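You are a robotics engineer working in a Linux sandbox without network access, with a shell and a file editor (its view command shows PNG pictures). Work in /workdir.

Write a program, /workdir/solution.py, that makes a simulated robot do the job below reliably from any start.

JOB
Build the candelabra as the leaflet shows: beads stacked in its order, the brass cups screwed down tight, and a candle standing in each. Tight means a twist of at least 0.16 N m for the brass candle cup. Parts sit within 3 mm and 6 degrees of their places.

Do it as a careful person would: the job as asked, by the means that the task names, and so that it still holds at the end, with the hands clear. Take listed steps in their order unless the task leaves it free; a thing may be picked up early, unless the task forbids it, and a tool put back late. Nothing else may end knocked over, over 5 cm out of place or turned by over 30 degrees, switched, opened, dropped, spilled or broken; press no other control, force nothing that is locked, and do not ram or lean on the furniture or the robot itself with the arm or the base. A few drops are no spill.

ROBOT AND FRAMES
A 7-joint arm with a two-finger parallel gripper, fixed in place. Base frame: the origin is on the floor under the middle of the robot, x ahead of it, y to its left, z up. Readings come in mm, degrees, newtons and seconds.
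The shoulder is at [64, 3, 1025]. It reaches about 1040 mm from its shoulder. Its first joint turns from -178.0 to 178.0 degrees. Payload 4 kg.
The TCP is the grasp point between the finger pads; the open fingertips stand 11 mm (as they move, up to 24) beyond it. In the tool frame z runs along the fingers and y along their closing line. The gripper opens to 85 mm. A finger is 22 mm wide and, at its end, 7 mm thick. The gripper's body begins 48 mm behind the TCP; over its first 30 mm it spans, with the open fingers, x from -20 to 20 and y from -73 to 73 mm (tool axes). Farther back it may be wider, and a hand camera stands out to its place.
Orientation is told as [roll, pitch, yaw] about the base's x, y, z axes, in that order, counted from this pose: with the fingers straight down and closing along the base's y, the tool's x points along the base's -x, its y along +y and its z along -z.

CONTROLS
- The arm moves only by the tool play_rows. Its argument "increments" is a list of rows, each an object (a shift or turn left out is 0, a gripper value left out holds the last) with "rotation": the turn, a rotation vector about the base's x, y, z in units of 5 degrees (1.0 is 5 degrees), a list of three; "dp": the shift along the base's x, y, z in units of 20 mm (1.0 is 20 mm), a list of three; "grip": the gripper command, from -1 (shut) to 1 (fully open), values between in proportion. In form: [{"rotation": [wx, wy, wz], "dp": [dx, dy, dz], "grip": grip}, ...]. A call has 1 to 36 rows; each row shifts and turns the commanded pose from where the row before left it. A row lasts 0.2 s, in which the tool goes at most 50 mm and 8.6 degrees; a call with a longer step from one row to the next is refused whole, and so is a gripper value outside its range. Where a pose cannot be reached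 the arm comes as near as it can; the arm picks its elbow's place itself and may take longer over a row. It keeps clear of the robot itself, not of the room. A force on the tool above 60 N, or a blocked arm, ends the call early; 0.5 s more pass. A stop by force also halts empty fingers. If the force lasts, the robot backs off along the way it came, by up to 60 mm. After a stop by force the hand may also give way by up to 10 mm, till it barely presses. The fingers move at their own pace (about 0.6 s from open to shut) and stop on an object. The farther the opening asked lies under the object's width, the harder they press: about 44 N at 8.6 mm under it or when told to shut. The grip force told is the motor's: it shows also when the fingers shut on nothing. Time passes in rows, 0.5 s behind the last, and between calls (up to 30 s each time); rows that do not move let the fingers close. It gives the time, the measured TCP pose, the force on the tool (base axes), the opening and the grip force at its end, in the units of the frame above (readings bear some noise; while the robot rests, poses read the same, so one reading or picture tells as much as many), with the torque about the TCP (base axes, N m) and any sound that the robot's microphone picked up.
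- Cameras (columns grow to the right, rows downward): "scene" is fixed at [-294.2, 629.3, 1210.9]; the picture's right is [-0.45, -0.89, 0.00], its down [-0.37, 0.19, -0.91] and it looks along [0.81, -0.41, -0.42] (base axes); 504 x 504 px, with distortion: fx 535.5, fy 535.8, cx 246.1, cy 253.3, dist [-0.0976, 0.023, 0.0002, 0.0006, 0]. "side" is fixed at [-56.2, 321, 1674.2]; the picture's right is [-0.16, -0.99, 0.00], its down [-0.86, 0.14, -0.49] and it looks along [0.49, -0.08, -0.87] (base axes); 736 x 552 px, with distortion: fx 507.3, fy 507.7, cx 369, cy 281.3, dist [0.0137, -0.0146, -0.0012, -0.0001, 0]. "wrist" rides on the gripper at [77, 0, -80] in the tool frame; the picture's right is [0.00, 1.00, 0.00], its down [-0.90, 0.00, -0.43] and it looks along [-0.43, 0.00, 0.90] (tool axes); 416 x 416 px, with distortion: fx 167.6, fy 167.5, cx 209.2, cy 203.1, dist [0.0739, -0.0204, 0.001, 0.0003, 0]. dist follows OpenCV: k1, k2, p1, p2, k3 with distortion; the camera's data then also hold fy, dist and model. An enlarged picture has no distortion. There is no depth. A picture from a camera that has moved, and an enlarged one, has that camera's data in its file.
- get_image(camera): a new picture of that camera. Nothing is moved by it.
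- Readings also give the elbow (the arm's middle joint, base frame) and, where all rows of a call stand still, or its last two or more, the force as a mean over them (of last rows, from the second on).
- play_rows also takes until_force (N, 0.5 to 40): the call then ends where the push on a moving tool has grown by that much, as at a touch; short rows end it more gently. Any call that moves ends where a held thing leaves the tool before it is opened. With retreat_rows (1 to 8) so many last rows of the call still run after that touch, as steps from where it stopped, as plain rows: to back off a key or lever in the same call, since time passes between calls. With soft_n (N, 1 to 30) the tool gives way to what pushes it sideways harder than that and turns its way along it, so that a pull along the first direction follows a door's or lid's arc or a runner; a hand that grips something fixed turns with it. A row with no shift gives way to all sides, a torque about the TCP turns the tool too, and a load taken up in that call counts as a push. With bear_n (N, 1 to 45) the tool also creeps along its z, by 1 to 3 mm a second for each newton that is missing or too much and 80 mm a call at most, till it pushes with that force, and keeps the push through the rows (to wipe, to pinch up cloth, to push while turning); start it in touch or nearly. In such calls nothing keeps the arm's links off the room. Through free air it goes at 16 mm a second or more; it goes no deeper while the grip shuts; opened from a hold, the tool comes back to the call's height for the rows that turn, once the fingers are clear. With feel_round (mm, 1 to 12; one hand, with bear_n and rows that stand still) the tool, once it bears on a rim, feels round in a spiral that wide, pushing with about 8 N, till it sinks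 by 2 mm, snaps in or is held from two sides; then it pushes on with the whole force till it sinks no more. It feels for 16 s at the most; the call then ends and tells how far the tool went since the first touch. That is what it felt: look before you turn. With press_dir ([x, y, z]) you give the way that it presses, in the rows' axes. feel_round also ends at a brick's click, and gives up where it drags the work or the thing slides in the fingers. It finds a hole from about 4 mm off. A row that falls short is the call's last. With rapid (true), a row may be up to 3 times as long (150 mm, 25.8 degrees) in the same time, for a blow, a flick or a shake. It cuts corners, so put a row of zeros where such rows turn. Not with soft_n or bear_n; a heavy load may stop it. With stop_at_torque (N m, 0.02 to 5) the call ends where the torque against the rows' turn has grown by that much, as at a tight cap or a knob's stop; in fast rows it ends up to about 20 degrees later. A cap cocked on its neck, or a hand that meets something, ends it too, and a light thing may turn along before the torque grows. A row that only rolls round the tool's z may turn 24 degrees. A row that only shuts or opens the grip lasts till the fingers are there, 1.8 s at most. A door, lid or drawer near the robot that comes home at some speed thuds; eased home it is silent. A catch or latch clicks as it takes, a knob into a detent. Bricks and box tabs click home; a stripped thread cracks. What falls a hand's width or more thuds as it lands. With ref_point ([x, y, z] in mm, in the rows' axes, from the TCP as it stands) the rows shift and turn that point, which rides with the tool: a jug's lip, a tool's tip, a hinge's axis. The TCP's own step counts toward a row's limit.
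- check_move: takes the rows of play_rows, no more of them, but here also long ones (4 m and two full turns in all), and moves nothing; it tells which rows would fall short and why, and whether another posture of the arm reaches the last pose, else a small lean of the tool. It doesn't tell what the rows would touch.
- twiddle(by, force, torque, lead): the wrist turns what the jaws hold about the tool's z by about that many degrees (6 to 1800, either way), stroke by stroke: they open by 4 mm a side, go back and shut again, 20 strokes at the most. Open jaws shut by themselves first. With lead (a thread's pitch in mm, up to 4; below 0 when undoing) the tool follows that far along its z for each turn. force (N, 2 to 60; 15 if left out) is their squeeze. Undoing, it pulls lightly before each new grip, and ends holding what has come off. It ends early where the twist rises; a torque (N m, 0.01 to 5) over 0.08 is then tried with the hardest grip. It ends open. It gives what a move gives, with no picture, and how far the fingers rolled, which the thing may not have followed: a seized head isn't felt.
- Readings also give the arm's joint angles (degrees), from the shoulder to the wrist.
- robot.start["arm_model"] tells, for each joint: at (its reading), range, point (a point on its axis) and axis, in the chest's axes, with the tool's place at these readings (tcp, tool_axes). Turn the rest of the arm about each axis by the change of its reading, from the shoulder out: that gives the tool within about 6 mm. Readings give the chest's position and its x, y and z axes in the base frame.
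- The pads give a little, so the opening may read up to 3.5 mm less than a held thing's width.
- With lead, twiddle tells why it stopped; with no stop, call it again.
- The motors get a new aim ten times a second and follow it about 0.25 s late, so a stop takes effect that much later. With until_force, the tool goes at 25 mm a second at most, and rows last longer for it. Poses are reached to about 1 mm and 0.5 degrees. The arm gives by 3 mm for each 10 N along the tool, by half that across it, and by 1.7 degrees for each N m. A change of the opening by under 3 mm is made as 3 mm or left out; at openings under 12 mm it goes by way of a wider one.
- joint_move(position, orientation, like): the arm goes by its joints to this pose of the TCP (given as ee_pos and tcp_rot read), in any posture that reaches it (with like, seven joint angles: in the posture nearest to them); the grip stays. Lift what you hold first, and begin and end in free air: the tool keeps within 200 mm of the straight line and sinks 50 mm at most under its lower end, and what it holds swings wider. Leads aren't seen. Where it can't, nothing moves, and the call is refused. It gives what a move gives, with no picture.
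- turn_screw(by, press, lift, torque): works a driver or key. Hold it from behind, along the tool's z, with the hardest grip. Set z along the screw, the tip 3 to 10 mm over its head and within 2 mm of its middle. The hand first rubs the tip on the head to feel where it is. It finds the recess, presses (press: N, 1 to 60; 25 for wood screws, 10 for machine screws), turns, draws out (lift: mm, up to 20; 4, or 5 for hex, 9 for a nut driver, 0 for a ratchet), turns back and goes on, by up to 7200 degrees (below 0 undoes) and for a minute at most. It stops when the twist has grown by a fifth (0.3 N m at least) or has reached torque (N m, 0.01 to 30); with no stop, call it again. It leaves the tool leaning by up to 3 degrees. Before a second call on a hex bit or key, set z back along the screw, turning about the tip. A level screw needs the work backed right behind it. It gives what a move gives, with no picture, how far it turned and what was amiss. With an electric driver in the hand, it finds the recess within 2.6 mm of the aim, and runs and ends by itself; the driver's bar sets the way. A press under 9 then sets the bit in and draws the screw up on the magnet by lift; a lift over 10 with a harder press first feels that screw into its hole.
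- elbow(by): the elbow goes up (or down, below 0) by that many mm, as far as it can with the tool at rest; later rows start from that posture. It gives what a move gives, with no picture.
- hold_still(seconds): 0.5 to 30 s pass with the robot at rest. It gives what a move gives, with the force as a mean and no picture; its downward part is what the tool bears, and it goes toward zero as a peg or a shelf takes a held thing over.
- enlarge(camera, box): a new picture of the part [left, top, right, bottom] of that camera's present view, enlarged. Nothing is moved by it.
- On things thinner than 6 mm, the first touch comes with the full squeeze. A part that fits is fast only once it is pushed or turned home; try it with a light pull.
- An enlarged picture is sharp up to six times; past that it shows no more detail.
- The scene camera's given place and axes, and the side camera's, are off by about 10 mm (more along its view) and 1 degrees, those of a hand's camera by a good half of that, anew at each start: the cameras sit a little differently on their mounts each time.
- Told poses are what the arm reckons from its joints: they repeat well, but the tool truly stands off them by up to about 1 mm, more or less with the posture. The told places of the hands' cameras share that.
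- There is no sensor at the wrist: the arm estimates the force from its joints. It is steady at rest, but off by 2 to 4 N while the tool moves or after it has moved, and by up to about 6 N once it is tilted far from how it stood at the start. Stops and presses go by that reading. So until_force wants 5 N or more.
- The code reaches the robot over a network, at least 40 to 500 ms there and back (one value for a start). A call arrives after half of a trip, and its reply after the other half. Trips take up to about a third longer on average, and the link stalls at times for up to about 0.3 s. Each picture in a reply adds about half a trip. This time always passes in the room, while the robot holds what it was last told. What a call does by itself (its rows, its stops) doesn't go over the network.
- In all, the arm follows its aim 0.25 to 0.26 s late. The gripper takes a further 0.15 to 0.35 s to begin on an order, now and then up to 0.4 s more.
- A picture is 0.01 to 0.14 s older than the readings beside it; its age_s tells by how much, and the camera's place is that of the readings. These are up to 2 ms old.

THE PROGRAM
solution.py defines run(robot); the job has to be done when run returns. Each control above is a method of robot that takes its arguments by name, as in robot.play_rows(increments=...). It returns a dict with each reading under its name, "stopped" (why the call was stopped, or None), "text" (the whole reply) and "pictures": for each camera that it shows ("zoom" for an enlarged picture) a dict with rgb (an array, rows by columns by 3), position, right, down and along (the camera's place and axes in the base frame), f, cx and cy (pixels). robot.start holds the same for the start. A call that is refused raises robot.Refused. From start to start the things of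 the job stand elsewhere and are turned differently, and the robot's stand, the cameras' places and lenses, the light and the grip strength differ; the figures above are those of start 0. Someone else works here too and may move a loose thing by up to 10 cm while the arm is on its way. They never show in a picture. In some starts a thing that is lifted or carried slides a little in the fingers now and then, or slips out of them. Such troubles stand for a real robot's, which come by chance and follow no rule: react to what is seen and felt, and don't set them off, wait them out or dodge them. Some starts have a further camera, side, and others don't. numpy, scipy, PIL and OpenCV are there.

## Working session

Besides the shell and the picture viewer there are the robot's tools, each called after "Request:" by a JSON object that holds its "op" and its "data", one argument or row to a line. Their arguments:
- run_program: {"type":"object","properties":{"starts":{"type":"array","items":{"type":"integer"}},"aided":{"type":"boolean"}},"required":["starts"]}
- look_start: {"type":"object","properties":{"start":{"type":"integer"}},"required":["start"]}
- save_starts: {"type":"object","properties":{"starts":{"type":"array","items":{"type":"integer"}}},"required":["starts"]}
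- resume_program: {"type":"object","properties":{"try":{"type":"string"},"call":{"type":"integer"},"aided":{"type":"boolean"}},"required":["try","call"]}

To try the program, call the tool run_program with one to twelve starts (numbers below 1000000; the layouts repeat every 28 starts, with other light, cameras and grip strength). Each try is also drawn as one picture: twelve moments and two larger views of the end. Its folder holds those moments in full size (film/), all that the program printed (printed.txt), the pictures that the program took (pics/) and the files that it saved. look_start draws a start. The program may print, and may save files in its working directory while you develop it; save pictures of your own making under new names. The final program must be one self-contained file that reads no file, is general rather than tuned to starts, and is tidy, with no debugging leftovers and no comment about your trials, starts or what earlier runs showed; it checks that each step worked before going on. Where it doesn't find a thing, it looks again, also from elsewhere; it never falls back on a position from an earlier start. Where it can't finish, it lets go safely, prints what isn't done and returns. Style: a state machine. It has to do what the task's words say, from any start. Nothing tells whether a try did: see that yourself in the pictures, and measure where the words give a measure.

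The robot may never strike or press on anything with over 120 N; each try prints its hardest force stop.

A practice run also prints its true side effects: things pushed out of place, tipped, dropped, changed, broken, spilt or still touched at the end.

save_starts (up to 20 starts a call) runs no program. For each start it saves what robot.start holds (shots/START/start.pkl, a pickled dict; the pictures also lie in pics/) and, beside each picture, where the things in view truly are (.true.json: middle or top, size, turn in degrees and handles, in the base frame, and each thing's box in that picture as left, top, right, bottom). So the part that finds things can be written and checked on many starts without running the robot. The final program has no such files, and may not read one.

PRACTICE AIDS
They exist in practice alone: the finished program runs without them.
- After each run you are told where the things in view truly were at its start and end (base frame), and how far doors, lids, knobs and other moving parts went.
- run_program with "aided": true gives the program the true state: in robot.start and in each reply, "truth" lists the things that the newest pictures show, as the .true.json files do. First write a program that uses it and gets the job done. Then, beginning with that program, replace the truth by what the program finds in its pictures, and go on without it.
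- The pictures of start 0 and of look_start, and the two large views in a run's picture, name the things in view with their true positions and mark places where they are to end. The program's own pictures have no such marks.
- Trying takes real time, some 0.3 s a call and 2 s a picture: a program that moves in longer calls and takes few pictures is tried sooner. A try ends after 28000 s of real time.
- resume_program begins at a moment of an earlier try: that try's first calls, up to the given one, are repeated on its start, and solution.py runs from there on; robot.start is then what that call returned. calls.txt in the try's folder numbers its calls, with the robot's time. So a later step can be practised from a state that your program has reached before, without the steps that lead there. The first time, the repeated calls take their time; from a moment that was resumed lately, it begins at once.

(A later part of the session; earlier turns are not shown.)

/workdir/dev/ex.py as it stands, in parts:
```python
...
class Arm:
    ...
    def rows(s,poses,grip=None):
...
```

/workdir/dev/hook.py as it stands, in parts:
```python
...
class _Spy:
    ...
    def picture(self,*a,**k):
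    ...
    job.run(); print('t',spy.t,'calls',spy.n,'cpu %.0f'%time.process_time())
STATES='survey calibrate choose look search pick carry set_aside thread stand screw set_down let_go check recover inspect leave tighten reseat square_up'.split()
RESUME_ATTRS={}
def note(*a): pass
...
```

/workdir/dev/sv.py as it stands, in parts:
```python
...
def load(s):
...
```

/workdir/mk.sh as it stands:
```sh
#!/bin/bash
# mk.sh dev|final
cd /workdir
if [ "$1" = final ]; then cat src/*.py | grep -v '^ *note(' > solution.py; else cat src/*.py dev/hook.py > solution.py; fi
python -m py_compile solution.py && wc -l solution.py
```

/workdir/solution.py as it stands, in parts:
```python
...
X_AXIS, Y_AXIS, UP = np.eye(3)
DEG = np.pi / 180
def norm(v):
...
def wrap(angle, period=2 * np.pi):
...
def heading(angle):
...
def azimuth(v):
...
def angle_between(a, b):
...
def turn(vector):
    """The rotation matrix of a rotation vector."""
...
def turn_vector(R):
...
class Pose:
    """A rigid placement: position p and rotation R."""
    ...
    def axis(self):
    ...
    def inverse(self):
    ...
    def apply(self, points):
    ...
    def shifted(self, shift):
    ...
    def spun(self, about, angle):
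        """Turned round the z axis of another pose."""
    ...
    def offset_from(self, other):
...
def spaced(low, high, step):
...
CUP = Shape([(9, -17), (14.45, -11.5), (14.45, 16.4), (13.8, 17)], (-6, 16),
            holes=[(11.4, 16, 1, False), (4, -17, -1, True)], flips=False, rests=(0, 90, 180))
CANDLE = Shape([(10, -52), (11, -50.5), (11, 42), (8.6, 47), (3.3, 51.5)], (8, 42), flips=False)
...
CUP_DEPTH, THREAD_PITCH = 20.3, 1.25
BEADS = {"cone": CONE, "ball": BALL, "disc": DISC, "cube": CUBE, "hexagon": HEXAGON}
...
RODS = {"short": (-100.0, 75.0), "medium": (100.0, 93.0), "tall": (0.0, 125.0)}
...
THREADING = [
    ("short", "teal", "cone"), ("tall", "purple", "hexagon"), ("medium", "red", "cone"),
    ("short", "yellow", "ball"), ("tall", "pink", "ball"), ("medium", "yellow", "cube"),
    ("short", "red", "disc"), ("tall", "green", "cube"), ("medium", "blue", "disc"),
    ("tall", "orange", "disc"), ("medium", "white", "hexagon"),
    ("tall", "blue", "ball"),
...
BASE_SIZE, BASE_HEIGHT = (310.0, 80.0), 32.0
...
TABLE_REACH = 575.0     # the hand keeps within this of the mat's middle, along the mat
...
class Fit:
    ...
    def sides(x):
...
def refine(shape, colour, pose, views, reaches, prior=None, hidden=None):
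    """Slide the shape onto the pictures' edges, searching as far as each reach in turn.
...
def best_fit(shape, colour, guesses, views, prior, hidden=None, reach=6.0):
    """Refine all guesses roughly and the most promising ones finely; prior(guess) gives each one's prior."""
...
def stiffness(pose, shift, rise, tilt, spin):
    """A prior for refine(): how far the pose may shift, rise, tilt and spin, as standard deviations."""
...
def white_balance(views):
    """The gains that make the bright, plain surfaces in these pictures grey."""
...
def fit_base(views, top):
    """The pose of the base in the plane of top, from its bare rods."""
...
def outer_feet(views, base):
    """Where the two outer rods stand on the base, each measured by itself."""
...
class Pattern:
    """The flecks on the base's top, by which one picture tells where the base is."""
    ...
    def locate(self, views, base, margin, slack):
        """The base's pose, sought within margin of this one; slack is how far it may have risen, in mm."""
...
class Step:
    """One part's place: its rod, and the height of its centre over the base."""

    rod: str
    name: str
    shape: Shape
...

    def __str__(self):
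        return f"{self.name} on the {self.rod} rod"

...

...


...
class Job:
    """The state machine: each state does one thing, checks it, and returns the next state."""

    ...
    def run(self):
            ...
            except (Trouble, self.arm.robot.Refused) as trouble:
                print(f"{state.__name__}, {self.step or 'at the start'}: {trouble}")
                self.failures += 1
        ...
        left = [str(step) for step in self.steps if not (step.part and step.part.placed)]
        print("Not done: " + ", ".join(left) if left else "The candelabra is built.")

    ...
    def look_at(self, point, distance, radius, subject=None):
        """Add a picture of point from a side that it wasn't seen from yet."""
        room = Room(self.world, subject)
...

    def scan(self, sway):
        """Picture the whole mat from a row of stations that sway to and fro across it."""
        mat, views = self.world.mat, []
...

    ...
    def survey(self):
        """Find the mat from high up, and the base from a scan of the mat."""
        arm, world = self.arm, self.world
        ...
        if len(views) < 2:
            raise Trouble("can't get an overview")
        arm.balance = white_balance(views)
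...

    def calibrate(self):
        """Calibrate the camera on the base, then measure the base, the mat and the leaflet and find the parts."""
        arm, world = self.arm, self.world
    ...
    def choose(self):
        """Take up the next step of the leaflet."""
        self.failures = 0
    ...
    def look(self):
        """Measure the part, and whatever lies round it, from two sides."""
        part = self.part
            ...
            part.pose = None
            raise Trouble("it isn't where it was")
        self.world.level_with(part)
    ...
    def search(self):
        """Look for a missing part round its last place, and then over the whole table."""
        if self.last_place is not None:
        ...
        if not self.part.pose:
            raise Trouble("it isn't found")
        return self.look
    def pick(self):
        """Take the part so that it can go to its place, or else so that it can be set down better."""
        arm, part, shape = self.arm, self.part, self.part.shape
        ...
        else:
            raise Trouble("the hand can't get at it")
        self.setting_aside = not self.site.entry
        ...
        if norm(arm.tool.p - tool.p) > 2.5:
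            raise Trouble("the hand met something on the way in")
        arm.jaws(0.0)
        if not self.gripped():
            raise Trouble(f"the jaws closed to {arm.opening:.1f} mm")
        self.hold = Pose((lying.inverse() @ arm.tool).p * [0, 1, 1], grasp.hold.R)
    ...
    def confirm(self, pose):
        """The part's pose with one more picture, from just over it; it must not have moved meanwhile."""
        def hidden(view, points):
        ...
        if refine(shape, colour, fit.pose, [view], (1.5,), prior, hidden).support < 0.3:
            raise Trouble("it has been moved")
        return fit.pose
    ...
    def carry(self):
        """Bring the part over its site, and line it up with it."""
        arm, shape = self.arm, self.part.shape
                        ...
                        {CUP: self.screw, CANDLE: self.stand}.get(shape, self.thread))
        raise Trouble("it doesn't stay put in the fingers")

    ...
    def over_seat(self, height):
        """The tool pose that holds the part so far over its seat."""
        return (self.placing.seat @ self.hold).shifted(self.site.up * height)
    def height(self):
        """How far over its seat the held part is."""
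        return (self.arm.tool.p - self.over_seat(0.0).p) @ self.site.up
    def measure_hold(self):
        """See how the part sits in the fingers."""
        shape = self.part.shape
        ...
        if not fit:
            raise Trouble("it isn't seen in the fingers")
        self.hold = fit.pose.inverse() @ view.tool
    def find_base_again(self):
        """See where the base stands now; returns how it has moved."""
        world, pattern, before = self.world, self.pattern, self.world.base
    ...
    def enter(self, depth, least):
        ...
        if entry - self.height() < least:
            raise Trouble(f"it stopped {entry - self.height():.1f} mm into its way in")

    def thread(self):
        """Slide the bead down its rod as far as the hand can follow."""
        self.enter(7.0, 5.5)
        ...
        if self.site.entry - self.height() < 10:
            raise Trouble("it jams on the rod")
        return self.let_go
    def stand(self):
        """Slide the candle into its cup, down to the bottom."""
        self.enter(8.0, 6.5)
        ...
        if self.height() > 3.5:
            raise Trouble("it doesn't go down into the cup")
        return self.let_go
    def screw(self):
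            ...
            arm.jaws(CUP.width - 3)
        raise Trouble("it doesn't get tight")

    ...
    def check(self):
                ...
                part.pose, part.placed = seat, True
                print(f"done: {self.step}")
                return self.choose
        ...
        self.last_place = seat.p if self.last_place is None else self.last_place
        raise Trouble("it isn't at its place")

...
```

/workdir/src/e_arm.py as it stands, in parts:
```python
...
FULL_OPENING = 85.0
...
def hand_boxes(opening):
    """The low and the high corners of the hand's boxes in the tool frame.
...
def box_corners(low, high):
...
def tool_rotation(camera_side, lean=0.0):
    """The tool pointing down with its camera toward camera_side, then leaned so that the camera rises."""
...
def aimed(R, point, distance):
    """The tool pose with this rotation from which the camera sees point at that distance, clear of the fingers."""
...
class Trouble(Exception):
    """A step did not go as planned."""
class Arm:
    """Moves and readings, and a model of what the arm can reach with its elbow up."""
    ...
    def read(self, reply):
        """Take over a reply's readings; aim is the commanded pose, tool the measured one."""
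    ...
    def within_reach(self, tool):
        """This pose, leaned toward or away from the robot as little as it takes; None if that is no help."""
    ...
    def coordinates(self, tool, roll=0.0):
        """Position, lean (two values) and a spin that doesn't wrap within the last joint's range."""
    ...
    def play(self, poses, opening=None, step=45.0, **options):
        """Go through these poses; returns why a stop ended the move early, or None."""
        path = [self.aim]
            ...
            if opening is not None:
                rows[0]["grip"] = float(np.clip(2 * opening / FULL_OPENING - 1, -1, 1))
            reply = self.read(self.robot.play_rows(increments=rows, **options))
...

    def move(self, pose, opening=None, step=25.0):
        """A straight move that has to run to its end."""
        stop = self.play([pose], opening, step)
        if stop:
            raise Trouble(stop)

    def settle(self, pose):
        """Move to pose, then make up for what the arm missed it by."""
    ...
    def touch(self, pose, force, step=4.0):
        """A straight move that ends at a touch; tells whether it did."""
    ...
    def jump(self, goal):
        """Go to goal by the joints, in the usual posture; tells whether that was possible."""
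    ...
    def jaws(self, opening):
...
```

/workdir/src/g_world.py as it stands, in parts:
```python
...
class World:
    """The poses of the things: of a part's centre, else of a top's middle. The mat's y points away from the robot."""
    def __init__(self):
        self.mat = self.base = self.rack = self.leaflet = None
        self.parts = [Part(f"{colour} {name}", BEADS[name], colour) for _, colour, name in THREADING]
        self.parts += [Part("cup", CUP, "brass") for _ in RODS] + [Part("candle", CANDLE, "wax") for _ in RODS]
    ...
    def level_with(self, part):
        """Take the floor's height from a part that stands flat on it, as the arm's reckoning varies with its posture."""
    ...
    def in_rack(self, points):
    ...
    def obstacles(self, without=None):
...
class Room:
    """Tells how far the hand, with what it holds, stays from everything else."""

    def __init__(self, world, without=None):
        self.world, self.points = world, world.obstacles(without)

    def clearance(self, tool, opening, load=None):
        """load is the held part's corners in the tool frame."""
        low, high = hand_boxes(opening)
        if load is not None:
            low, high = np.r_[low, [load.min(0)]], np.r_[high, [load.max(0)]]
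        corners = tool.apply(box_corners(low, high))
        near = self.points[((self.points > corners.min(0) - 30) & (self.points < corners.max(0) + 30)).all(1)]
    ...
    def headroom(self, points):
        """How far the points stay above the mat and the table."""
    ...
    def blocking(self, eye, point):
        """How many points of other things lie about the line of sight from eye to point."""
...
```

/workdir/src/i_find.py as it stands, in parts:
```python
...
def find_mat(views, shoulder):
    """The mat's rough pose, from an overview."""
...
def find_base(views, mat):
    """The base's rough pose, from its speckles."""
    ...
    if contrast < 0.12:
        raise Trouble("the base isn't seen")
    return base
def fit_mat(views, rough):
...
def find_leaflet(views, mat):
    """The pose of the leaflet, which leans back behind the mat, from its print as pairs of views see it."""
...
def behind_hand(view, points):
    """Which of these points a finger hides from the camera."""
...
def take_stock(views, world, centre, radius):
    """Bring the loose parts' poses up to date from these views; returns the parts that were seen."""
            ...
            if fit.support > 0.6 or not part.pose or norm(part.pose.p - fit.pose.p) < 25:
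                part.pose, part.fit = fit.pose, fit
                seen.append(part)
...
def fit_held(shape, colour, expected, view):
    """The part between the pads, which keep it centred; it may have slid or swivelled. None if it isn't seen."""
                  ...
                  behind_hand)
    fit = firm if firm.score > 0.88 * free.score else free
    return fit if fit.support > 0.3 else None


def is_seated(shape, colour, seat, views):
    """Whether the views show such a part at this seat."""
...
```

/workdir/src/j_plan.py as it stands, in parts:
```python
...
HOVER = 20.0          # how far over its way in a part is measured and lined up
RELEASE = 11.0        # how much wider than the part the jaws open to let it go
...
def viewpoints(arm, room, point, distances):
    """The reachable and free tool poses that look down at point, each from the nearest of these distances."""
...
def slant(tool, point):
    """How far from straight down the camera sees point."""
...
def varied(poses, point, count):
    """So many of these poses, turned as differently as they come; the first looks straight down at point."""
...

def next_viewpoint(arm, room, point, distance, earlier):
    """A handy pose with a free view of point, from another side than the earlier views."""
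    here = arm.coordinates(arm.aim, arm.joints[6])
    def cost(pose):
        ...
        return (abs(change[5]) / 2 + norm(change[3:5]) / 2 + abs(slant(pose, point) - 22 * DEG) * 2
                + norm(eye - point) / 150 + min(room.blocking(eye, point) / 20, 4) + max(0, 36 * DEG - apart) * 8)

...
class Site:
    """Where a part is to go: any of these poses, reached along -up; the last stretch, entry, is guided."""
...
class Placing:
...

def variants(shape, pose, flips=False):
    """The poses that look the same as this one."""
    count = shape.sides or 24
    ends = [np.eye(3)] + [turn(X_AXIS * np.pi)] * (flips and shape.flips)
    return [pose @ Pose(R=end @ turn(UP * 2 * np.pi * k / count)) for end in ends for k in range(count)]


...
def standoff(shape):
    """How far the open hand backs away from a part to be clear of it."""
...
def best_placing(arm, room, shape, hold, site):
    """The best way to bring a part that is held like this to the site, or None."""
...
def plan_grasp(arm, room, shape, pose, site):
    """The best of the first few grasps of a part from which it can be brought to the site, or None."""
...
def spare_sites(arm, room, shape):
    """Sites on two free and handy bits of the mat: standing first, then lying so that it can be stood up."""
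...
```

```bash
cd /workdir; python - <<'EOF'
def sub(path,a,b):
    s=open(path).read(); assert s.count(a)==1,(path,a,s.count(a)); open(path,'w').write(s.replace(a,b))
P='src/j_plan.py'
sub(P,'''def variants(shape, pose, flips=False):
    """The poses that look the same as this one."""
    count = shape.sides or 24
''','''def variants(shape, pose, flips=False):
    """The poses that look the same as this one; the first of a round part's has its x axis level."""
    count = shape.sides or 24
    if not shape.sides and abs(pose.axis[2]) < np.cos(5 * DEG):
        pose = pose @ Pose(R=turn(UP * (azimuth(pose.R[2]) - np.pi / 2)))
''')
P='src/g_world.py'
sub(P,'''    """Tells how far the hand, with what it holds, stays from everything else."""

    def __init__(self, world, without=None):
        self.world, self.points = world, world.obstacles(without)

    def clearance(self, tool, opening, load=None):
        """load is the held part's corners in the tool frame."""
        low, high = hand_boxes(opening)
        if load is not None:
            low, high = np.r_[low, [load.min(0)]], np.r_[high, [load.max(0)]]
''','''    """Tells how far the hand stays from everything else; load is a held part's corners in the tool frame."""

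    def __init__(self, world, without=None, load=None):
        self.world, self.points, self.load = world, world.obstacles(without), load

    def clearance(self, tool, opening):
        low, high = hand_boxes(opening)
        if self.load is not None:
            low, high = np.r_[low, [self.load.min(0)]], np.r_[high, [self.load.max(0)]]
''')
P='src/e_arm.py'
sub(P,'''                rows[0]["grip"] =''','''                rows[len(rows) // 2]["grip"] =''')
sub(P,'''        """Go through these poses; returns why a stop ended the move early, or None."""''','''        """Go through these poses, and set the jaws half way; returns why a stop ended the move early, or None."""''')
P='src/i_find.py'
s=open(P).read(); i=s.index('def is_seated')
s=s[:i]+'''def fit_seated(shape, colour, seat, views, heights=(0,)):
    """The part's pose if the views show it on the seat's axis at about one of these heights, else None."""
    def hidden(view, points):
        in_cup = (shape is CANDLE) & (seat.local(points)[:, 2] < shape.bottom + CUP_DEPTH + 6)
        return behind_hand(view, points) | in_cup

    spins = np.array([0, 1, -1]) * 2 * np.pi / 3 / shape.sides if shape.sides else [0.0]
    guesses = [seat @ Pose(UP * height, turn(UP * spin)) for height in heights for spin in spins]
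    fit = best_fit(shape, colour, guesses, views,
                   lambda guess: stiffness(guess, 0.3, 3.0, 1 * DEG, 20 * DEG if shape.sides else 1e-3), hidden, 4.0)
    note('seated', fit.support, fit.pose.offset_from(seat) / [1, 1, 1, DEG, DEG, DEG])
    return fit.pose if fit.support > 0.35 else None


def in_place(shape, pose, seat):
    """Whether a part at this pose is within the job's tolerances of its seat."""
    local = seat.inverse() @ pose
    spin = wrap(azimuth(local.R[:, 0]), 2 * np.pi / shape.sides) if shape.sides else 0.0
    return norm(local.p) < 3 and max(angle_between(local.axis, UP), abs(spin)) < 5.5 * DEG
'''
open(P,'w').write(s)
sub(P,"part.pose, part.fit = fit.pose, fit","part.pose = fit.pose\n                note('stock', part.name, fit.support, fit.score, fit.pose.p, fit.pose.axis)")
sub(P,"    fit = firm if firm.score > 0.88 * free.score else free\n","    fit = firm if firm.score > 0.88 * free.score else free\n    note('held', *[x for f in (firm, free) for x in (f.score, f.support, np.r_[view.tool.R.T @ (f.pose.p - expected.p), view.tool.R.T @ f.pose.offset_from(expected)[3:] / DEG])])\n")
EOF
cat > src/k_job.py <<'EOF'


# ----------------------------------------------------------------------------- the job

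TRIES_PER_STEP = 12
TIGHT = 0.24          # N m; the job asks for 0.16
LEAD = THREAD_PITCH / (2 * np.pi)
FIRST_THREAD = 2.2    # how far a cup slips over its rod before the threads meet


@dataclass
class Step:
    """One part's place: its rod, and the height of its centre over the base."""

    rod: str
    name: str
    shape: Shape
    height: float
    part: Part = None

    def __str__(self):
        return f"{self.name} on the {self.rod} rod"

    @property
    def done(self):
        return self.part is not None and self.part.placed

    def seat(self, base):
        return base @ Pose([RODS[self.rod][0], 0, self.height])

    def site(self, base):
        entry = CUP_DEPTH if self.shape is CANDLE else RODS[self.rod][1] - self.height - self.shape.bottom
        return Site(variants(self.shape, self.seat(base)), base.axis, entry)


def leaflet_steps():
    kinds = [(rod, f"{colour} {name}", BEADS[name]) for rod, colour, name in THREADING]
    kinds += [(rod, name, shape) for name, shape in (("cup", CUP), ("candle", CANDLE)) for rod in RODS]
    level, steps = dict.fromkeys(RODS, 0.0), []
    for rod, name, shape in kinds:
        steps.append(Step(rod, name, shape, level[rod] - CUP_DEPTH * (shape is CANDLE) - shape.bottom))
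        level[rod] = steps[-1].height + shape.top
    return steps


class Job:
    """The state machine: each state does one thing, checks it, and returns the next state."""

    def __init__(self, robot):
        self.arm, self.world, self.steps = Arm(robot), World(), leaflet_steps()
        self.pattern = None
        self.step = self.part = None      # what is being worked on
        self.views = []                   # the latest pictures of it
        self.holding = False
        self.hold = None                  # the tool in the part's frame
        self.site = self.placing = None   # where the part is going, and how
        self.turned = None                # how far a cup has been turned since it was set on its rod
        self.last_place = None            # where to begin a search
        self.way_out = None               # the pose to back off to from close quarters
        self.tries = self.misses = self.inspections = 0

    def run(self):
        state = self.survey
        while state:
            try:
                state = state()
            except (Trouble, self.arm.robot.Refused) as trouble:
                print(f"{state.__name__}, {self.step or 'at the start'}: {trouble}")
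                self.tries += 1
                state = None if state == self.leave else self.recover
        left = [str(step) for step in self.steps if not step.done]
        print("Not done: " + ", ".join(left) if left else "The candelabra is built.")

    # ---- moving and looking

    def room(self, without=None):
        return Room(self.world, without, self.hold.local(self.part.shape.corners) if self.holding else None)

    def travel(self, goal, opening=None):
        room, openings = self.room(), {self.arm.opening, opening or self.arm.opening}
        self.arm.travel(goal, lambda tool: min(room.clearance(tool, width) for width in openings), opening)

    def back_off(self):
        if self.way_out:
            goal, self.way_out = self.way_out, None
            self.arm.move(goal)

    def look_at(self, point, distance, radius, subject=None):
        """Add a picture of point from a side that it wasn't seen from yet."""
        self.travel(next_viewpoint(self.arm, self.room(), point, distance, self.views, Room(self.world, subject)),
                    None if self.holding else FULL_OPENING)
        self.views.append(self.arm.picture(point, radius))

    def scan(self, sway):
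        """Picture the whole mat from a row of stations that sway to and fro across it."""
        mat, views = self.world.mat, []
        downward = tool_rotation(azimuth(mat.R[:, 1]), 22 * DEG)
        stations = [mat.apply([x, sway * (-1) ** k, 0]) for k, x in enumerate(np.linspace(390, -390, 7))]
        for point in stations[::1 if mat.local(self.arm.tool.p)[0] > 0 else -1]:
            pose = self.arm.within_reach(aimed(downward, point, 400))
            if pose and self.room().clearance(pose, FULL_OPENING) > 20:
                self.travel(pose, FULL_OPENING)
                views += [self.arm.picture(point, 255), self.arm.picture(point)]
        return views

    # ---- states: getting to know the table

    def survey(self):
        """Find the mat from high up, and the base from a scan of the mat."""
        arm, world = self.arm, self.world
        world.mat = world.base = world.leaflet = None
        arm.move(Pose([*arm.tool.p[:2], max(arm.tool.p[2], arm.shoulder[2] + 65)], arm.tool.R), FULL_OPENING)
        overview = []
        for way in (np.array([50, 5, -40]) + 4 * self.tries * (-1) ** self.tries) * DEG:
            if not arm.jump(Pose(arm.shoulder + 500 * heading(way) + 190 * UP, tool_rotation(way, 25 * DEG))):
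                raise Trouble("can't get an overview")
            overview.append(arm.picture(arm.tool.p - 400 * UP))
        arm.balance = white_balance(overview)
        for view in overview:
            view.balance = np.float32(arm.balance)
        world.mat = find_mat(overview, arm.shoulder)
        self.views = overview + self.scan(35.0)
        world.base = find_base([view for view in self.views if view.enlarged], world.mat)
        world.leaflet = find_leaflet(self.views, world.mat)
        return self.calibrate

    def calibrate(self):
        """Calibrate the camera on the base, then measure the base, the mat and the leaflet and find the parts."""
        arm, world, scanned = self.arm, self.world, self.views[3:]
        poses = viewpoints(arm, self.room(), world.base.p, (250, 290, 330))
        poses = [pose for pose in poses if pose.p[2] > world.base.p[2] + 150 and slant(pose, world.base.p) < 42 * DEG]
        close = []
        for pose in sorted(varied(poses, world.base.p, 6), key=lambda pose: arm.coordinates(pose)[5]):
            self.travel(pose)
            close.append(arm.picture(world.base.p + 15 * UP, 175))
        views = close + [view for view in scanned if view.enlarged]
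        base = fit_base(close, calibrate(views, world.base)[1])
        arm.mount, top = calibrate(views, base, outer_feet(close, base))
        world.base = fit_base(close, top)
        for view in self.views:
            view.pose = view.told @ arm.mount
        world.mat = fit_mat(scanned, Pose([*world.mat.p[:2], world.base.p[2] - BASE_HEIGHT], world.mat.R))
        world.leaflet = find_leaflet(self.views + close, world.mat)
        take_stock(scanned, world, world.mat.p, TABLE_REACH)
        self.pattern = Pattern(close, world.base)
        note('base', world.base.p, world.base.axis, azimuth(world.base.R[:, 0]) / DEG, 'mount', arm.mount.offset_from(Pose()) / [1, 1, 1, DEG, DEG, DEG])
        return self.choose

    # ---- states: getting hold of a part

    def choose(self):
        """Take up the next step of the leaflet."""
        self.tries = self.misses = 0
        self.last_place = self.turned = None
        self.step = next((step for step in self.steps if not step.done), None)
        if self.step is None:
            return self.inspect
        loose = [part for part in self.world.parts if part.name == self.step.name and not part.placed]
        self.part = self.step.part = min(loose, key=lambda part: norm(part.pose.p - self.world.base.p)
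                                         if part.pose else np.inf)
        return self.look

    def look(self):
        """Measure the part, and whatever lies round it, from two sides."""
        part = self.part
        if not part.pose:
            return self.search
        self.last_place, self.views = part.pose.p, []
        for _ in range(2):
            self.look_at(self.last_place, 170 + 2 * part.shape.size, 125, part)
        if part not in take_stock(self.views, self.world, self.last_place, 115):
            part.pose = None
            raise Trouble("it isn't where it was")
        self.world.level_with(part)
        if norm(part.pose.p - self.last_place) > 50:
            raise Trouble("it has been moved")
        return self.pick

    def search(self):
        """Look for a missing part round its last place, and then over the whole table."""
        if self.last_place is not None:
            centre, self.last_place, self.views = self.last_place, None, []
            for _ in range(2):
                self.look_at(centre, 340, 230)
            take_stock(self.views, self.world, centre, 220)
        if not self.part.pose:
            take_stock(self.scan((40.0 + 10 * self.tries) * (-1) ** self.tries), self.world,
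                       self.world.mat.p, TABLE_REACH)
        if not self.part.pose:
            raise Trouble("it isn't found")
        return self.look

    def pick(self):
        """Take the part so that it can go to its place, or else so that it can be set down better."""
        arm, part, shape = self.arm, self.part, self.part.shape
        room, place = self.room(part), self.step.site(self.world.base)
        direct = [] if shape is CUP and part.pose.axis[2] < 0.7 else [place]
        for self.site in itertools.chain(direct, spare_sites(arm, room, shape)):
            grasp = plan_grasp(arm, room, shape, part.pose, self.site)
            if grasp:
                break
        else:
            raise Trouble("the hand can't get at it")
        note('grasp', grasp.cost, np.degrees(np.arctan2(grasp.hold.axis[1], -grasp.hold.axis[2])), grasp.hold.p, self.site.entry)
        tool = grasp.part @ grasp.skew @ grasp.hold
        self.travel(tool.shifted(-tool.axis * standoff(shape)), grasp.opening)
        lying = self.confirm(grasp.part) @ grasp.skew
        tool = lying @ grasp.hold
        tool = tool.shifted(UP * max(0, 1 - room.headroom(tool.apply(box_corners(*hand_boxes(shape.width))))))
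        self.way_out = tool.shifted(-tool.axis * standoff(shape))
        arm.move(self.way_out)
        arm.touch(tool, 9.0)
        if norm(arm.tool.p - tool.p) > 2.5:
            raise Trouble("the hand met something on the way in")
        arm.jaws(0.0)
        if not self.gripped():
            raise Trouble(f"the jaws closed to {arm.opening:.1f} mm")
        self.holding, self.hold = True, Pose((lying.inverse() @ arm.tool).p * [0, 1, 1], grasp.hold.R)
        on_rod = norm(place.poses[0].local(lying.p)[:2]) < 5
        part.pose, self.way_out = None, None
        arm.move(arm.aim.shifted(place.up * (place.entry + 10) if on_rod else UP * 35), step=12.0)
        return self.carry

    def confirm(self, pose):
        """The part's pose with one more picture, from just over it; it must not have moved meanwhile."""
        def hidden(view, points):
            return behind_hand(view, points) | self.world.in_rack(points)

        shape, colour = self.part.shape, self.part.colour
        view = self.arm.picture(pose.p, 1.6 * shape.size)
        prior = stiffness(pose, 2.0, 1.0, 3 * DEG, 3 * DEG if shape.sides else 1e-3)
        fit = refine(shape, colour, pose, self.views + [view], (2, 1.5, 1, 1, 0.8), prior, hidden)
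        support = refine(shape, colour, fit.pose, [view], (1.5,), prior, hidden).support
        note('confirm', support, fit.pose.p, fit.pose.offset_from(pose) / [1, 1, 1, DEG, DEG, DEG])
        if support < 0.3:
            raise Trouble("it has been moved")
        return fit.pose

    def gripped(self):
        return self.arm.squeeze > 5 and -3.8 < self.arm.opening - self.part.shape.width < 2

    # ---- states: bringing it to its place

    def carry(self):
        """Bring the part over its site, and line it up with it."""
        arm, shape, aside = self.arm, self.part.shape, not self.site.entry
        for _ in range(5):
            if not aside:
                self.site = self.step.site(self.world.base)
            self.placing = best_placing(arm, Room(self.world), shape, self.hold, self.site)
            if not self.placing:
                return self.set_aside
            self.travel(self.over_seat(self.site.entry + HOVER))
            planned = self.over_seat(0.0)
            self.measure_hold()
            if not aside:
                self.placing.seat = self.find_base_again() @ self.placing.seat
            change = self.over_seat(0.0).offset_from(planned)
            if norm(change[:3]) < 4 and norm(change[3:]) < 5 * DEG:
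                self.way_out = self.over_seat(max(self.site.entry + HOVER, standoff(shape)))
                return self.set_down if aside else {CUP: self.mount, CANDLE: self.stand}.get(shape, self.thread)
        raise Trouble("it doesn't stay put in the fingers")

    def set_aside(self):
        """Find a spare site for a part that can't go to its place as it is held."""
        room = Room(self.world)
        for self.site in spare_sites(self.arm, room, self.part.shape):
            if best_placing(self.arm, room, self.part.shape, self.hold, self.site):
                return self.carry
        return self.put_down

    def over_seat(self, height):
        """The tool pose that holds the part so far over its seat."""
        return (self.placing.seat @ self.hold).shifted(self.site.up * height)

    def height(self):
        """How far over its seat the held part is."""
        return (self.arm.tool.p - self.over_seat(0.0).p) @ self.site.up

    def measure_hold(self):
        """See how the part sits in the fingers."""
        shape = self.part.shape
        expected = self.arm.tool @ self.hold.inverse()
        view = self.arm.picture(expected.p, 1.5 * shape.size)
        fit = fit_held(shape, self.part.colour, expected, view) if self.gripped() else None
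        if not fit:
            raise Trouble("it isn't seen in the fingers")
        self.hold = fit.pose.inverse() @ view.tool

    def find_base_again(self):
        """See where the base stands now; returns how it has moved."""
        world, pattern, before = self.world, self.pattern, self.world.base
        self.views = [self.arm.picture(before.p, 165)]
        base = pattern.locate(self.views, pattern.base, 10.0, 0.5)
        note('base', base and base.offset_from(pattern.base) / [1, 1, 1, DEG, DEG, DEG])
        if not base or norm(base.offset_from(pattern.base) * [1, 1, 1, 150, 150, 150]) > 4:
            for _ in range(2):
                self.look_at(before.p, 340, 280)
            base = pattern.locate(self.views, pattern.base, 130.0, 20.0)
            if not base:
                raise Trouble("the base isn't seen")
            pattern.base = base
        world.base = base
        for step in self.steps:
            if step.done:
                step.part.pose = step.seat(base)
        return base @ before.inverse()

    def enter(self, depth, least):
        """Lower the part into its way in by up to depth; after misses, aim a little to one side after another."""
        arm, entry = self.arm, self.site.entry
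        if self.misses > 1:
            self.placing.seat = self.placing.seat.shifted(heading(2.4 * self.misses) * np.sqrt(self.misses))
        arm.settle(self.over_seat(entry + 4))
        arm.touch(arm.aim.shifted(-self.site.up * (4 + depth)), 6.0, step=1.2)
        note('entered', entry - self.height())
        if not self.gripped():
            raise Trouble("it has slipped out")
        if entry - self.height() < least:
            self.misses += 1
            raise Trouble(f"it stopped {entry - self.height():.1f} mm into its way in")

    def thread(self):
        """Slide the bead down its rod as far as the hand can follow."""
        self.enter(7.0, 5.5)
        self.arm.touch(self.over_seat(self.placing.drop + 0.3), 8.0, step=5.0)
        if self.site.entry - self.height() < min(10, self.site.entry - 3):
            raise Trouble("it jams on the rod")
        return self.let_go

    def stand(self):
        """Slide the candle into its cup, down to the bottom."""
        self.enter(8.0, 6.5)
        self.arm.touch(self.over_seat(-3.0), 7.0, step=1.5)
        note('stood', self.height())
        if self.height() > 3.5:
            raise Trouble("it doesn't go down into the cup")
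        return self.let_go

    def mount(self):
        """Set the cup on the end of its rod."""
        self.enter(6.0, 1.0)
        self.holding, self.part.pose, self.turned = False, self.placing.seat, 0.0
        return self.screw

    def screw(self):
        """Screw the cup down, briskly while its thread is sure to run free, till two strokes in a row end tight."""
        free_run, tight = (self.site.entry - FIRST_THREAD) / LEAD, False
        while self.turned < 2 * free_run:
            brisk = not tight and self.turned < free_run - 10 * DEG
            angle = min(self.placing.stroke, free_run - self.turned if brisk else np.inf)
            went = self.twist(angle, (8 if brisk else 1 if tight else 2) * DEG)
            note('twist', angle / DEG, went / DEG, self.turned / DEG)
            if tight and went < 8 * DEG:
                return self.let_go
            tight = went < angle
            self.arm.jaws(CUP.width + RELEASE)
            self.arm.follow([self.round_cup(back, 0.0) for back in spaced(went, 0, 8 * DEG)[1:]])
        self.turned = None
        raise Trouble("it doesn't get tight")

    def round_cup(self, angle, lead):
        """The tool pose at the cup's present height, turned clockwise by angle from the start of a stroke."""
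        height = max(self.site.entry - FIRST_THREAD - LEAD * self.turned - lead * angle, 0.0)
        return self.over_seat(height).spun(self.placing.seat, -angle)

    def twist(self, angle, step):
        """Grip the cup and turn it by angle; returns how far it went before the twist rose to tight."""
        arm = self.arm
        arm.jaws(0.0)
        if not self.gripped():
            self.turned = self.part.pose = None
            raise Trouble("it isn't on the rod")
        stop = arm.play([self.round_cup(a, LEAD) for a in spaced(0, angle, step)[1:]], stop_at_torque=TIGHT)
        if stop:
            rolled = -turn_vector(arm.tool.R @ self.over_seat(0.0).R.T) @ self.site.up
            angle = min(wrap(rolled - angle / 2) + angle / 2, angle - DEG)
        self.turned += angle
        if stop and "torque" not in stop:
            raise Trouble(stop)
        return angle

    def regrip(self):
        """Bring the open hand back round a cup that is on its rod."""
        way_out = self.over_seat(standoff(CUP))
        self.travel(way_out, CUP.width + RELEASE)
        self.way_out = way_out
        if self.arm.touch(self.round_cup(0.0, 0.0), 9.0):
            self.turned = self.part.pose = None
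            raise Trouble("the hand met something on the way in")
        return self.screw

    def set_down(self):
        """Lower the part onto its spare site."""
        self.arm.move(self.over_seat(6.0))
        self.arm.touch(self.over_seat(-2.5), 6.0, step=1.5)
        return self.let_go

    def put_down(self):
        """Lower the part, as it is held, onto the freest bit of the mat."""
        arm, shape = self.arm, self.part.shape
        spot = next(spare_sites(arm, Room(self.world), shape)).poses[0].p
        tool = Pose(spot + 110 * UP, tool_rotation(azimuth(spot - arm.shoulder) + np.pi / 2))
        self.travel(tool)
        self.way_out, self.site = tool, Site([], UP)
        arm.touch(tool.shifted(-130 * UP), 6.0, step=2.5)
        self.placing = Placing(0.0, arm.tool @ self.hold.inverse(), 0.0, 0.0)
        return self.let_go

    def let_go(self):
        """Open the jaws and back off."""
        self.arm.jaws(self.part.shape.width + RELEASE)
        self.holding, self.part.pose = False, self.placing.seat
        if self.turned is not None:
            self.way_out = self.arm.aim.shifted(self.site.up * standoff(CUP))
        self.back_off()
        if self.site.entry:
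            return self.check
        self.tries += 1
        return self.recover

    def check(self):
        """See that the part is at its place; if it sits on its rod in some other way, take it again."""
        part, shape, site = self.part, self.part.shape, self.step.site(self.world.base)
        seat = site.poses[0]
        self.views = [self.arm.picture(seat.p, 2 * shape.size)]
        while True:
            pose = fit_seated(shape, part.colour, seat, self.views)
            if pose and in_place(shape, pose, seat):
                part.pose, part.placed = seat, True
                print(f"done: {self.step}")
                return self.choose
            if len(self.views) > 3:
                break
            self.look_at(seat.p, 170 + 2 * shape.size, 2 * shape.size + site.entry / 2, part)
        part.pose = fit_seated(shape, part.colour, seat, self.views, spaced(0, site.entry, 6))
        self.last_place = seat.p
        if not part.pose or self.tries >= TRIES_PER_STEP:
            raise Trouble("it isn't at its place")
        self.tries += 2
        return self.regrip if shape is CUP else self.pick

    # ---- states: mending and ending

    def recover(self):
        """Back off, and go on from where the part now is."""
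        arm, spent = self.arm, self.tries >= TRIES_PER_STEP
        if self.pattern is None or self.step is None or self.tries > TRIES_PER_STEP + 2:
            return self.survey if self.pattern is None and not spent else self.leave
        if self.holding and self.gripped():
            self.back_off()
            return self.put_down if spent else self.carry
        over_seat = self.holding and norm(self.step.seat(self.world.base).local(arm.tool.p)[:2]) < 30
        if self.holding:
            self.holding, self.last_place = False, np.r_[arm.tool.p[:2], self.world.mat.p[2]]
        if self.way_out or over_seat:
            arm.jaws(max(arm.opening, self.part.shape.width + RELEASE))
            if self.turned is not None:
                self.way_out = arm.aim.shifted(self.site.up * standoff(CUP))
            self.back_off()
        if spent:
            return self.leave
        return self.regrip if self.turned is not None else self.check if over_seat else self.look

    def inspect(self):
        """See that the candles still stand in their cups, and take up again what doesn't."""
        base, self.views = self.world.base, []
        self.inspections += 1
        middle = base.apply(UP * self.steps[-2].height)
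        while len(self.views) < 4:
            self.look_at(middle, 260, 170)
            amiss = [step for step in self.steps[-len(RODS):]
                     if not fit_seated(CANDLE, step.part.colour, step.seat(base), self.views)]
            if not amiss:
                return self.leave
        for step in amiss:
            step.part.pose, step.part.placed = None, False
        return self.choose if self.inspections < 3 else self.leave

    def leave(self):
        """Let go of whatever is still held, just where it is, and lift the hand clear."""
        arm = self.arm
        if self.holding:
            self.way_out, self.holding = arm.aim, False
            arm.touch(arm.aim.shifted(UP * (self.world.mat.p[2] - arm.aim.p[2])), 6.0, step=2.5)
            arm.jaws(self.part.shape.width + RELEASE)
        self.back_off()
        if self.world.mat:
            above = Pose([*arm.tool.p[:2], max(arm.tool.p[2], self.world.mat.p[2] + 350)], arm.tool.R)
            self.travel(arm.within_reach(above) or arm.aim)


def run(robot):
    Job(robot).run()
EOF
python - <<'EOF'
def sub(path,a,b):
    s=open(path).read(); assert s.count(a)==1,(path,a,s.count(a)); open(path,'w').write(s.replace(a,b))
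P='/workdir/src/j_plan.py'
sub(P,'''def next_viewpoint(arm, room, point, distance, earlier):
    """A handy pose with a free view of point, from another side than the earlier views."""''','''def next_viewpoint(arm, room, point, distance, earlier, surroundings):
    """A handy pose that sees point past its surroundings, from another side than the earlier views."""''')
sub(P,"min(room.blocking(eye, point) / 20, 4) + max(0, 36 * DEG - apart) * 8)","min(surroundings.blocking(eye, point) / 20, 4)\n                + max(0, 36 * DEG - apart) * 8)")
P='/workdir/src/e_arm.py'
sub(P,'''    def move(self, pose, opening=None, step=25.0):
        """A straight move that has to run to its end."""
        stop = self.play([pose], opening, step)
        if stop:
            raise Trouble(stop)
''','''    def follow(self, poses, opening=None, step=25.0):
        """A move through these poses that has to run to its end."""
        stop = self.play(poses, opening, step)
        if stop:
            raise Trouble(stop)

    def move(self, pose, opening=None, step=25.0):
        self.follow([pose], opening, step)
''')
sub('/workdir/dev/hook.py',"tighten reseat square_up","mount regrip put_down nudge unscrew")
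EOF
./mk.sh dev; python -m pyflakes solution.py 2>/dev/null | head
```

```text
2044 solution.py
```

Request:
{"op": "run_program", "data": {
  "starts": [0,1,3,5,6,10,14,15,18,19,23,24],
  "aided": true
}}

```text
start 0: the program ran to its end; ended at 1289 s after 569 calls; force stops 0; side effects: none; picture: runs/021_start0/film.png
truly, at the start (base frame, mm): candelabra base middle [589.0, 308.0, 827.0], turned -44.0 degrees; teal cone bead middle [831.0, -5.0, 761.0], turned 44.0 degrees; yellow ball bead middle [711.0, 127.0, 763.0], turned -119.0 degrees; red disc bead middle [331.0, 238.0, 757.0], turned 126.0 degrees; purple hexagon bead middle [466.0, 203.0, 759.0], turned 43.0 degrees; pink ball bead middle [448.0, 107.0, 763.0], turned 27.0 degrees; green cube bead middle [623.0, -89.0, 758.0], turned -35.0 degrees; orange disc bead middle [483.0, 517.0, 757.0], turned 65.0 degrees; blue ball bead middle [548.0, 248.0, 763.0], turned -45.0 degrees; red cone bead middle [757.0, 21.0, 761.0], turned -162.0 degrees; yellow cube bead middle [423.0, 553.0, 762.0], turned 94.0 degrees; blue disc bead middle [732.0, 289.0, 757.0], turned 176.0 degrees; white hexagon bead middle [193.0, 497.0, 755.0], turned 150.0 degrees; candle middle [516.0, 156.0, 805.0], turned -44.0 degrees; candle middle [555.0, 117.0, 805.0], turned -44.0 degrees; candle middle [594.0, 79.0, 805.0], turned -44.0 degrees
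truly, at the end (base frame, mm): candelabra base middle [588.0, 308.0, 827.0], turned -44.0 degrees; teal cone bead middle [517.0, 378.0, 793.0], turned 94.0 degrees; yellow ball bead middle [517.0, 378.0, 819.0], turned -73.0 degrees; red disc bead middle [517.0, 378.0, 841.0], turned -50.0 degrees; purple hexagon bead middle [589.0, 308.0, 791.0], turned 74.0 degrees; pink ball bead middle [588.0, 308.0, 815.0], turned 76.0 degrees; green cube bead middle [588.0, 308.0, 842.0], turned 135.0 degrees; orange disc bead middle [588.0, 309.0, 863.0], turned 46.0 degrees; blue ball bead middle [588.0, 309.0, 885.0], turned -64.0 degrees; red cone bead middle [660.0, 238.0, 793.0], turned -123.0 degrees; yellow cube bead middle [660.0, 238.0, 818.0], turned 46.0 degrees; blue disc bead middle [660.0, 238.0, 839.0], turned -156.0 degrees; white hexagon bead middle [660.0, 238.0, 857.0], turned 76.0 degrees; candle middle [517.0, 378.0, 915.0], turned 2.0 degrees; candle middle [660.0, 238.0, 933.0], turned -46.0 degrees; candle middle [589.0, 308.0, 965.0], turned -29.0 degrees
done: teal cone on the short rod
done: purple hexagon on the tall rod
done: red cone on the medium rod
done: yellow ball on the short rod
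done: pink ball on the tall rod
done: yellow cube on the medium rod
[174] carry, red disc on the short rod: stopped in row 17: the held thing left the tool; the commanded pose is now the measured one
[183] check, red disc on the short rod: it isn't at its place
done: red disc on the short rod
done: green cube on the tall rod
done: blue disc on the medium rod
done: orange disc on the tall rod
done: white hexagon on the medium rod
done: blue ball on the tall rod
done: cup on the short rod
done: cup on the medium rod
done: cup on the tall rod
done: candle on the short rod
done: candle on the medium rod
done: candle on the tall rod
The candelabra is built.
t 1289.1 calls 569 cpu 138

start 1: the program ran to its end; ended at 1188 s after 591 calls; force stops 0; side effects: none; picture: runs/021_start1/film.png
truly, at the start (base frame, mm): candelabra base middle [652.0, 314.0, 827.0], turned -43.0 degrees; teal cone bead middle [735.0, 374.0, 760.0], turned 110.0 degrees; yellow ball bead middle [907.0, -78.0, 754.0], turned 178.0 degrees; red disc bead middle [465.0, 289.0, 757.0], turned 171.0 degrees; purple hexagon bead middle [714.0, -42.0, 759.0], turned 88.0 degrees; pink ball bead middle [386.0, 339.0, 763.0], turned -100.0 degrees; green cube bead middle [795.0, 134.0, 762.0], turned 151.0 degrees; orange disc bead middle [308.0, 390.0, 757.0], turned -4.0 degrees; blue ball bead middle [538.0, 492.0, 763.0], turned 75.0 degrees; red cone bead middle [958.0, 81.0, 761.0], turned -56.0 degrees; yellow cube bead middle [550.0, 95.0, 762.0], turned 122.0 degrees; blue disc bead middle [764.0, 21.0, 757.0], turned -109.0 degrees; white hexagon bead middle [437.0, 566.0, 759.0], turned -87.0 degrees; candle middle [583.0, 159.0, 805.0], turned -43.0 degrees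; candle middle [624.0, 122.0, 805.0], turned -43.0 degrees; candle middle [664.0, 85.0, 805.0], turned -43.0 degrees
truly, at the end (base frame, mm): candelabra base middle [652.0, 314.0, 827.0], turned -43.0 degrees; teal cone bead middle [578.0, 382.0, 793.0], turned 30.0 degrees; yellow ball bead middle [579.0, 381.0, 819.0], turned -159.0 degrees; red disc bead middle [578.0, 381.0, 841.0], turned -152.0 degrees; purple hexagon bead middle [651.0, 314.0, 791.0], turned 137.0 degrees; pink ball bead middle [652.0, 314.0, 815.0], turned -109.0 degrees; green cube bead middle [652.0, 314.0, 842.0], turned 137.0 degrees; orange disc bead middle [652.0, 314.0, 863.0], turned 28.0 degrees; blue ball bead middle [652.0, 314.0, 885.0], turned 108.0 degrees; red cone bead middle [726.0, 246.0, 793.0], turned 5.0 degrees; yellow cube bead middle [725.0, 246.0, 818.0], turned 137.0 degrees; blue disc bead middle [725.0, 246.0, 839.0], turned -58.0 degrees; white hexagon bead middle [725.0, 246.0, 857.0], turned -103.0 degrees; candle middle [578.0, 381.0, 915.0], turned -12.0 degrees; candle middle [725.0, 246.0, 933.0], turned -40.0 degrees; candle middle [652.0, 314.0, 965.0], turned -24.0 degrees
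done: teal cone on the short rod
done: purple hexagon on the tall rod
done: red cone on the medium rod
done: yellow ball on the short rod
done: pink ball on the tall rod
done: yellow cube on the medium rod
done: red disc on the short rod
done: green cube on the tall rod
done: blue disc on the medium rod
done: orange disc on the tall rod
done: white hexagon on the medium rod
done: blue ball on the tall rod
done: cup on the short rod
done: cup on the medium rod
[433] carry, cup on the tall rod: stopped in row 4: the held thing left the tool; the commanded pose is now the measured one
done: cup on the tall rod
done: candle on the short rod
done: candle on the medium rod
done: candle on the tall rod
The candelabra is built.
t 1187.7 calls 591 cpu 134

start 3: the program ran to its end; ended at 1234 s after 573 calls; force stops 0; side effects: none; picture: runs/021_start3/film.png
truly, at the start (base frame, mm): candelabra base middle [641.0, 230.0, 827.0], turned 168.0 degrees; teal cone bead middle [809.0, -108.0, 760.0], turned 95.0 degrees; yellow ball bead middle [572.0, 5.0, 763.0], turned 140.0 degrees; red disc bead middle [262.0, 491.0, 756.0], turned 127.0 degrees; purple hexagon bead middle [761.0, -30.0, 759.0], turned -71.0 degrees; pink ball bead middle [285.0, 158.0, 754.0], turned -63.0 degrees; green cube bead middle [672.0, -126.0, 762.0], turned 151.0 degrees; orange disc bead middle [258.0, 216.0, 748.0], turned 51.0 degrees; blue ball bead middle [185.0, 395.0, 763.0], turned -143.0 degrees; red cone bead middle [878.0, 71.0, 761.0], turned -70.0 degrees; yellow cube bead middle [442.0, 159.0, 762.0], turned -44.0 degrees; blue disc bead middle [739.0, -182.0, 755.0], turned 20.0 degrees; white hexagon bead middle [404.0, 485.0, 759.0], turned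 30.0 degrees; candle middle [535.0, 112.0, 805.0], turned -44.0 degrees; candle middle [575.0, 74.0, 805.0], turned -44.0 degrees; candle middle [614.0, 36.0, 805.0], turned -44.0 degrees
truly, at the end (base frame, mm): candelabra base middle [641.0, 230.0, 827.0], turned 168.0 degrees; teal cone bead middle [739.0, 210.0, 793.0], turned 157.0 degrees; yellow ball bead middle [740.0, 209.0, 819.0], turned 95.0 degrees; red disc bead middle [739.0, 209.0, 841.0], turned 5.0 degrees; purple hexagon bead middle [641.0, 231.0, 791.0], turned -71.0 degrees; pink ball bead middle [641.0, 231.0, 815.0], turned -116.0 degrees; green cube bead middle [642.0, 231.0, 842.0], turned 168.0 degrees; orange disc bead middle [641.0, 231.0, 863.0], turned -1.0 degrees; blue ball bead middle [642.0, 230.0, 885.0], turned 167.0 degrees; red cone bead middle [544.0, 252.0, 793.0], turned -40.0 degrees; yellow cube bead middle [544.0, 252.0, 818.0], turned -102.0 degrees; blue disc bead middle [544.0, 251.0, 839.0], turned 70.0 degrees; white hexagon bead middle [544.0, 251.0, 857.0], turned -12.0 degrees; candle middle [739.0, 209.0, 915.0], turned -45.0 degrees; candle middle [544.0, 251.0, 933.0], turned -10.0 degrees; candle middle [641.0, 230.0, 965.0], turned -30.0 degrees
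[58] thread, teal cone on the short rod: it stopped 2.6 mm into its way in
done: teal cone on the short rod
done: purple hexagon on the tall rod
[101] carry, red cone on the medium rod: stopped in row 1: the held thing left the tool; the commanded pose is now the measured one
done: red cone on the medium rod
done: yellow ball on the short rod
done: pink ball on the tall rod
done: yellow cube on the medium rod
done: red disc on the short rod
done: green cube on the tall rod
done: blue disc on the medium rod
done: orange disc on the tall rod
done: white hexagon on the medium rod
done: blue ball on the tall rod
done: cup on the short rod
done: cup on the medium rod
done: cup on the tall rod
done: candle on the short rod
done: candle on the medium rod
done: candle on the tall rod
The candelabra is built.
t 1234.2 calls 573 cpu 113

start 5: the program ran to its end; ended at 1558 s after 624 calls; force stops 0; side effects: none; picture: runs/021_start5/film.png
truly, at the start (base frame, mm): candelabra base middle [639.0, 403.0, 827.0], turned 121.0 degrees; teal cone bead middle [642.0, -34.0, 757.0], turned 113.0 degrees; yellow ball bead middle [806.0, -82.0, 763.0], turned -114.0 degrees; red disc bead middle [385.0, 225.0, 753.0], turned 27.0 degrees; purple hexagon bead middle [617.0, 221.0, 759.0], turned -160.0 degrees; pink ball bead middle [484.0, 169.0, 763.0], turned -145.0 degrees; green cube bead middle [894.0, -29.0, 757.0], turned -105.0 degrees; orange disc bead middle [337.0, 476.0, 757.0], turned -78.0 degrees; blue ball bead middle [238.0, 424.0, 763.0], turned -167.0 degrees; red cone bead middle [1020.0, 43.0, 752.0], turned 149.0 degrees; yellow cube bead middle [533.0, 233.0, 762.0], turned -80.0 degrees; blue disc bead middle [827.0, 162.0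, 757.0], turned -116.0 degrees; white hexagon bead middle [482.0, 554.0, 759.0], turned -91.0 degrees; candle middle [578.0, 170.0, 805.0], turned -45.0 degrees; candle middle [617.0, 131.0, 805.0], turned -45.0 degrees; candle middle [656.0, 92.0, 805.0], turned -45.0 degrees
truly, at the end (base frame, mm): candelabra base middle [640.0, 400.0, 827.0], turned 121.0 degrees; teal cone bead middle [691.0, 315.0, 793.0], turned 106.0 degrees; yellow ball bead middle [692.0, 314.0, 819.0], turned -74.0 degrees; red disc bead middle [692.0, 314.0, 841.0], turned -122.0 degrees; purple hexagon bead middle [641.0, 401.0, 791.0], turned 1.0 degrees; pink ball bead middle [640.0, 401.0, 815.0], turned -138.0 degrees; green cube bead middle [640.0, 401.0, 842.0], turned -154.0 degrees; orange disc bead middle [641.0, 401.0, 863.0], turned -106.0 degrees; blue ball bead middle [641.0, 401.0, 885.0], turned 161.0 degrees; red cone bead middle [589.0, 487.0, 793.0], turned 133.0 degrees; yellow cube bead middle [590.0, 486.0, 818.0], turned -59.0 degrees; blue disc bead middle [589.0, 486.0, 839.0], turned -129.0 degrees; white hexagon bead middle [589.0, 486.0, 857.0], turned -180.0 degrees; candle middle [691.0, 314.0, 915.0], turned -29.0 degrees; candle middle [590.0, 487.0, 933.0], turned -15.0 degrees; candle middle [640.0, 400.0, 965.0], turned -28.0 degrees
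done: teal cone on the short rod
done: purple hexagon on the tall rod
done: red cone on the medium rod
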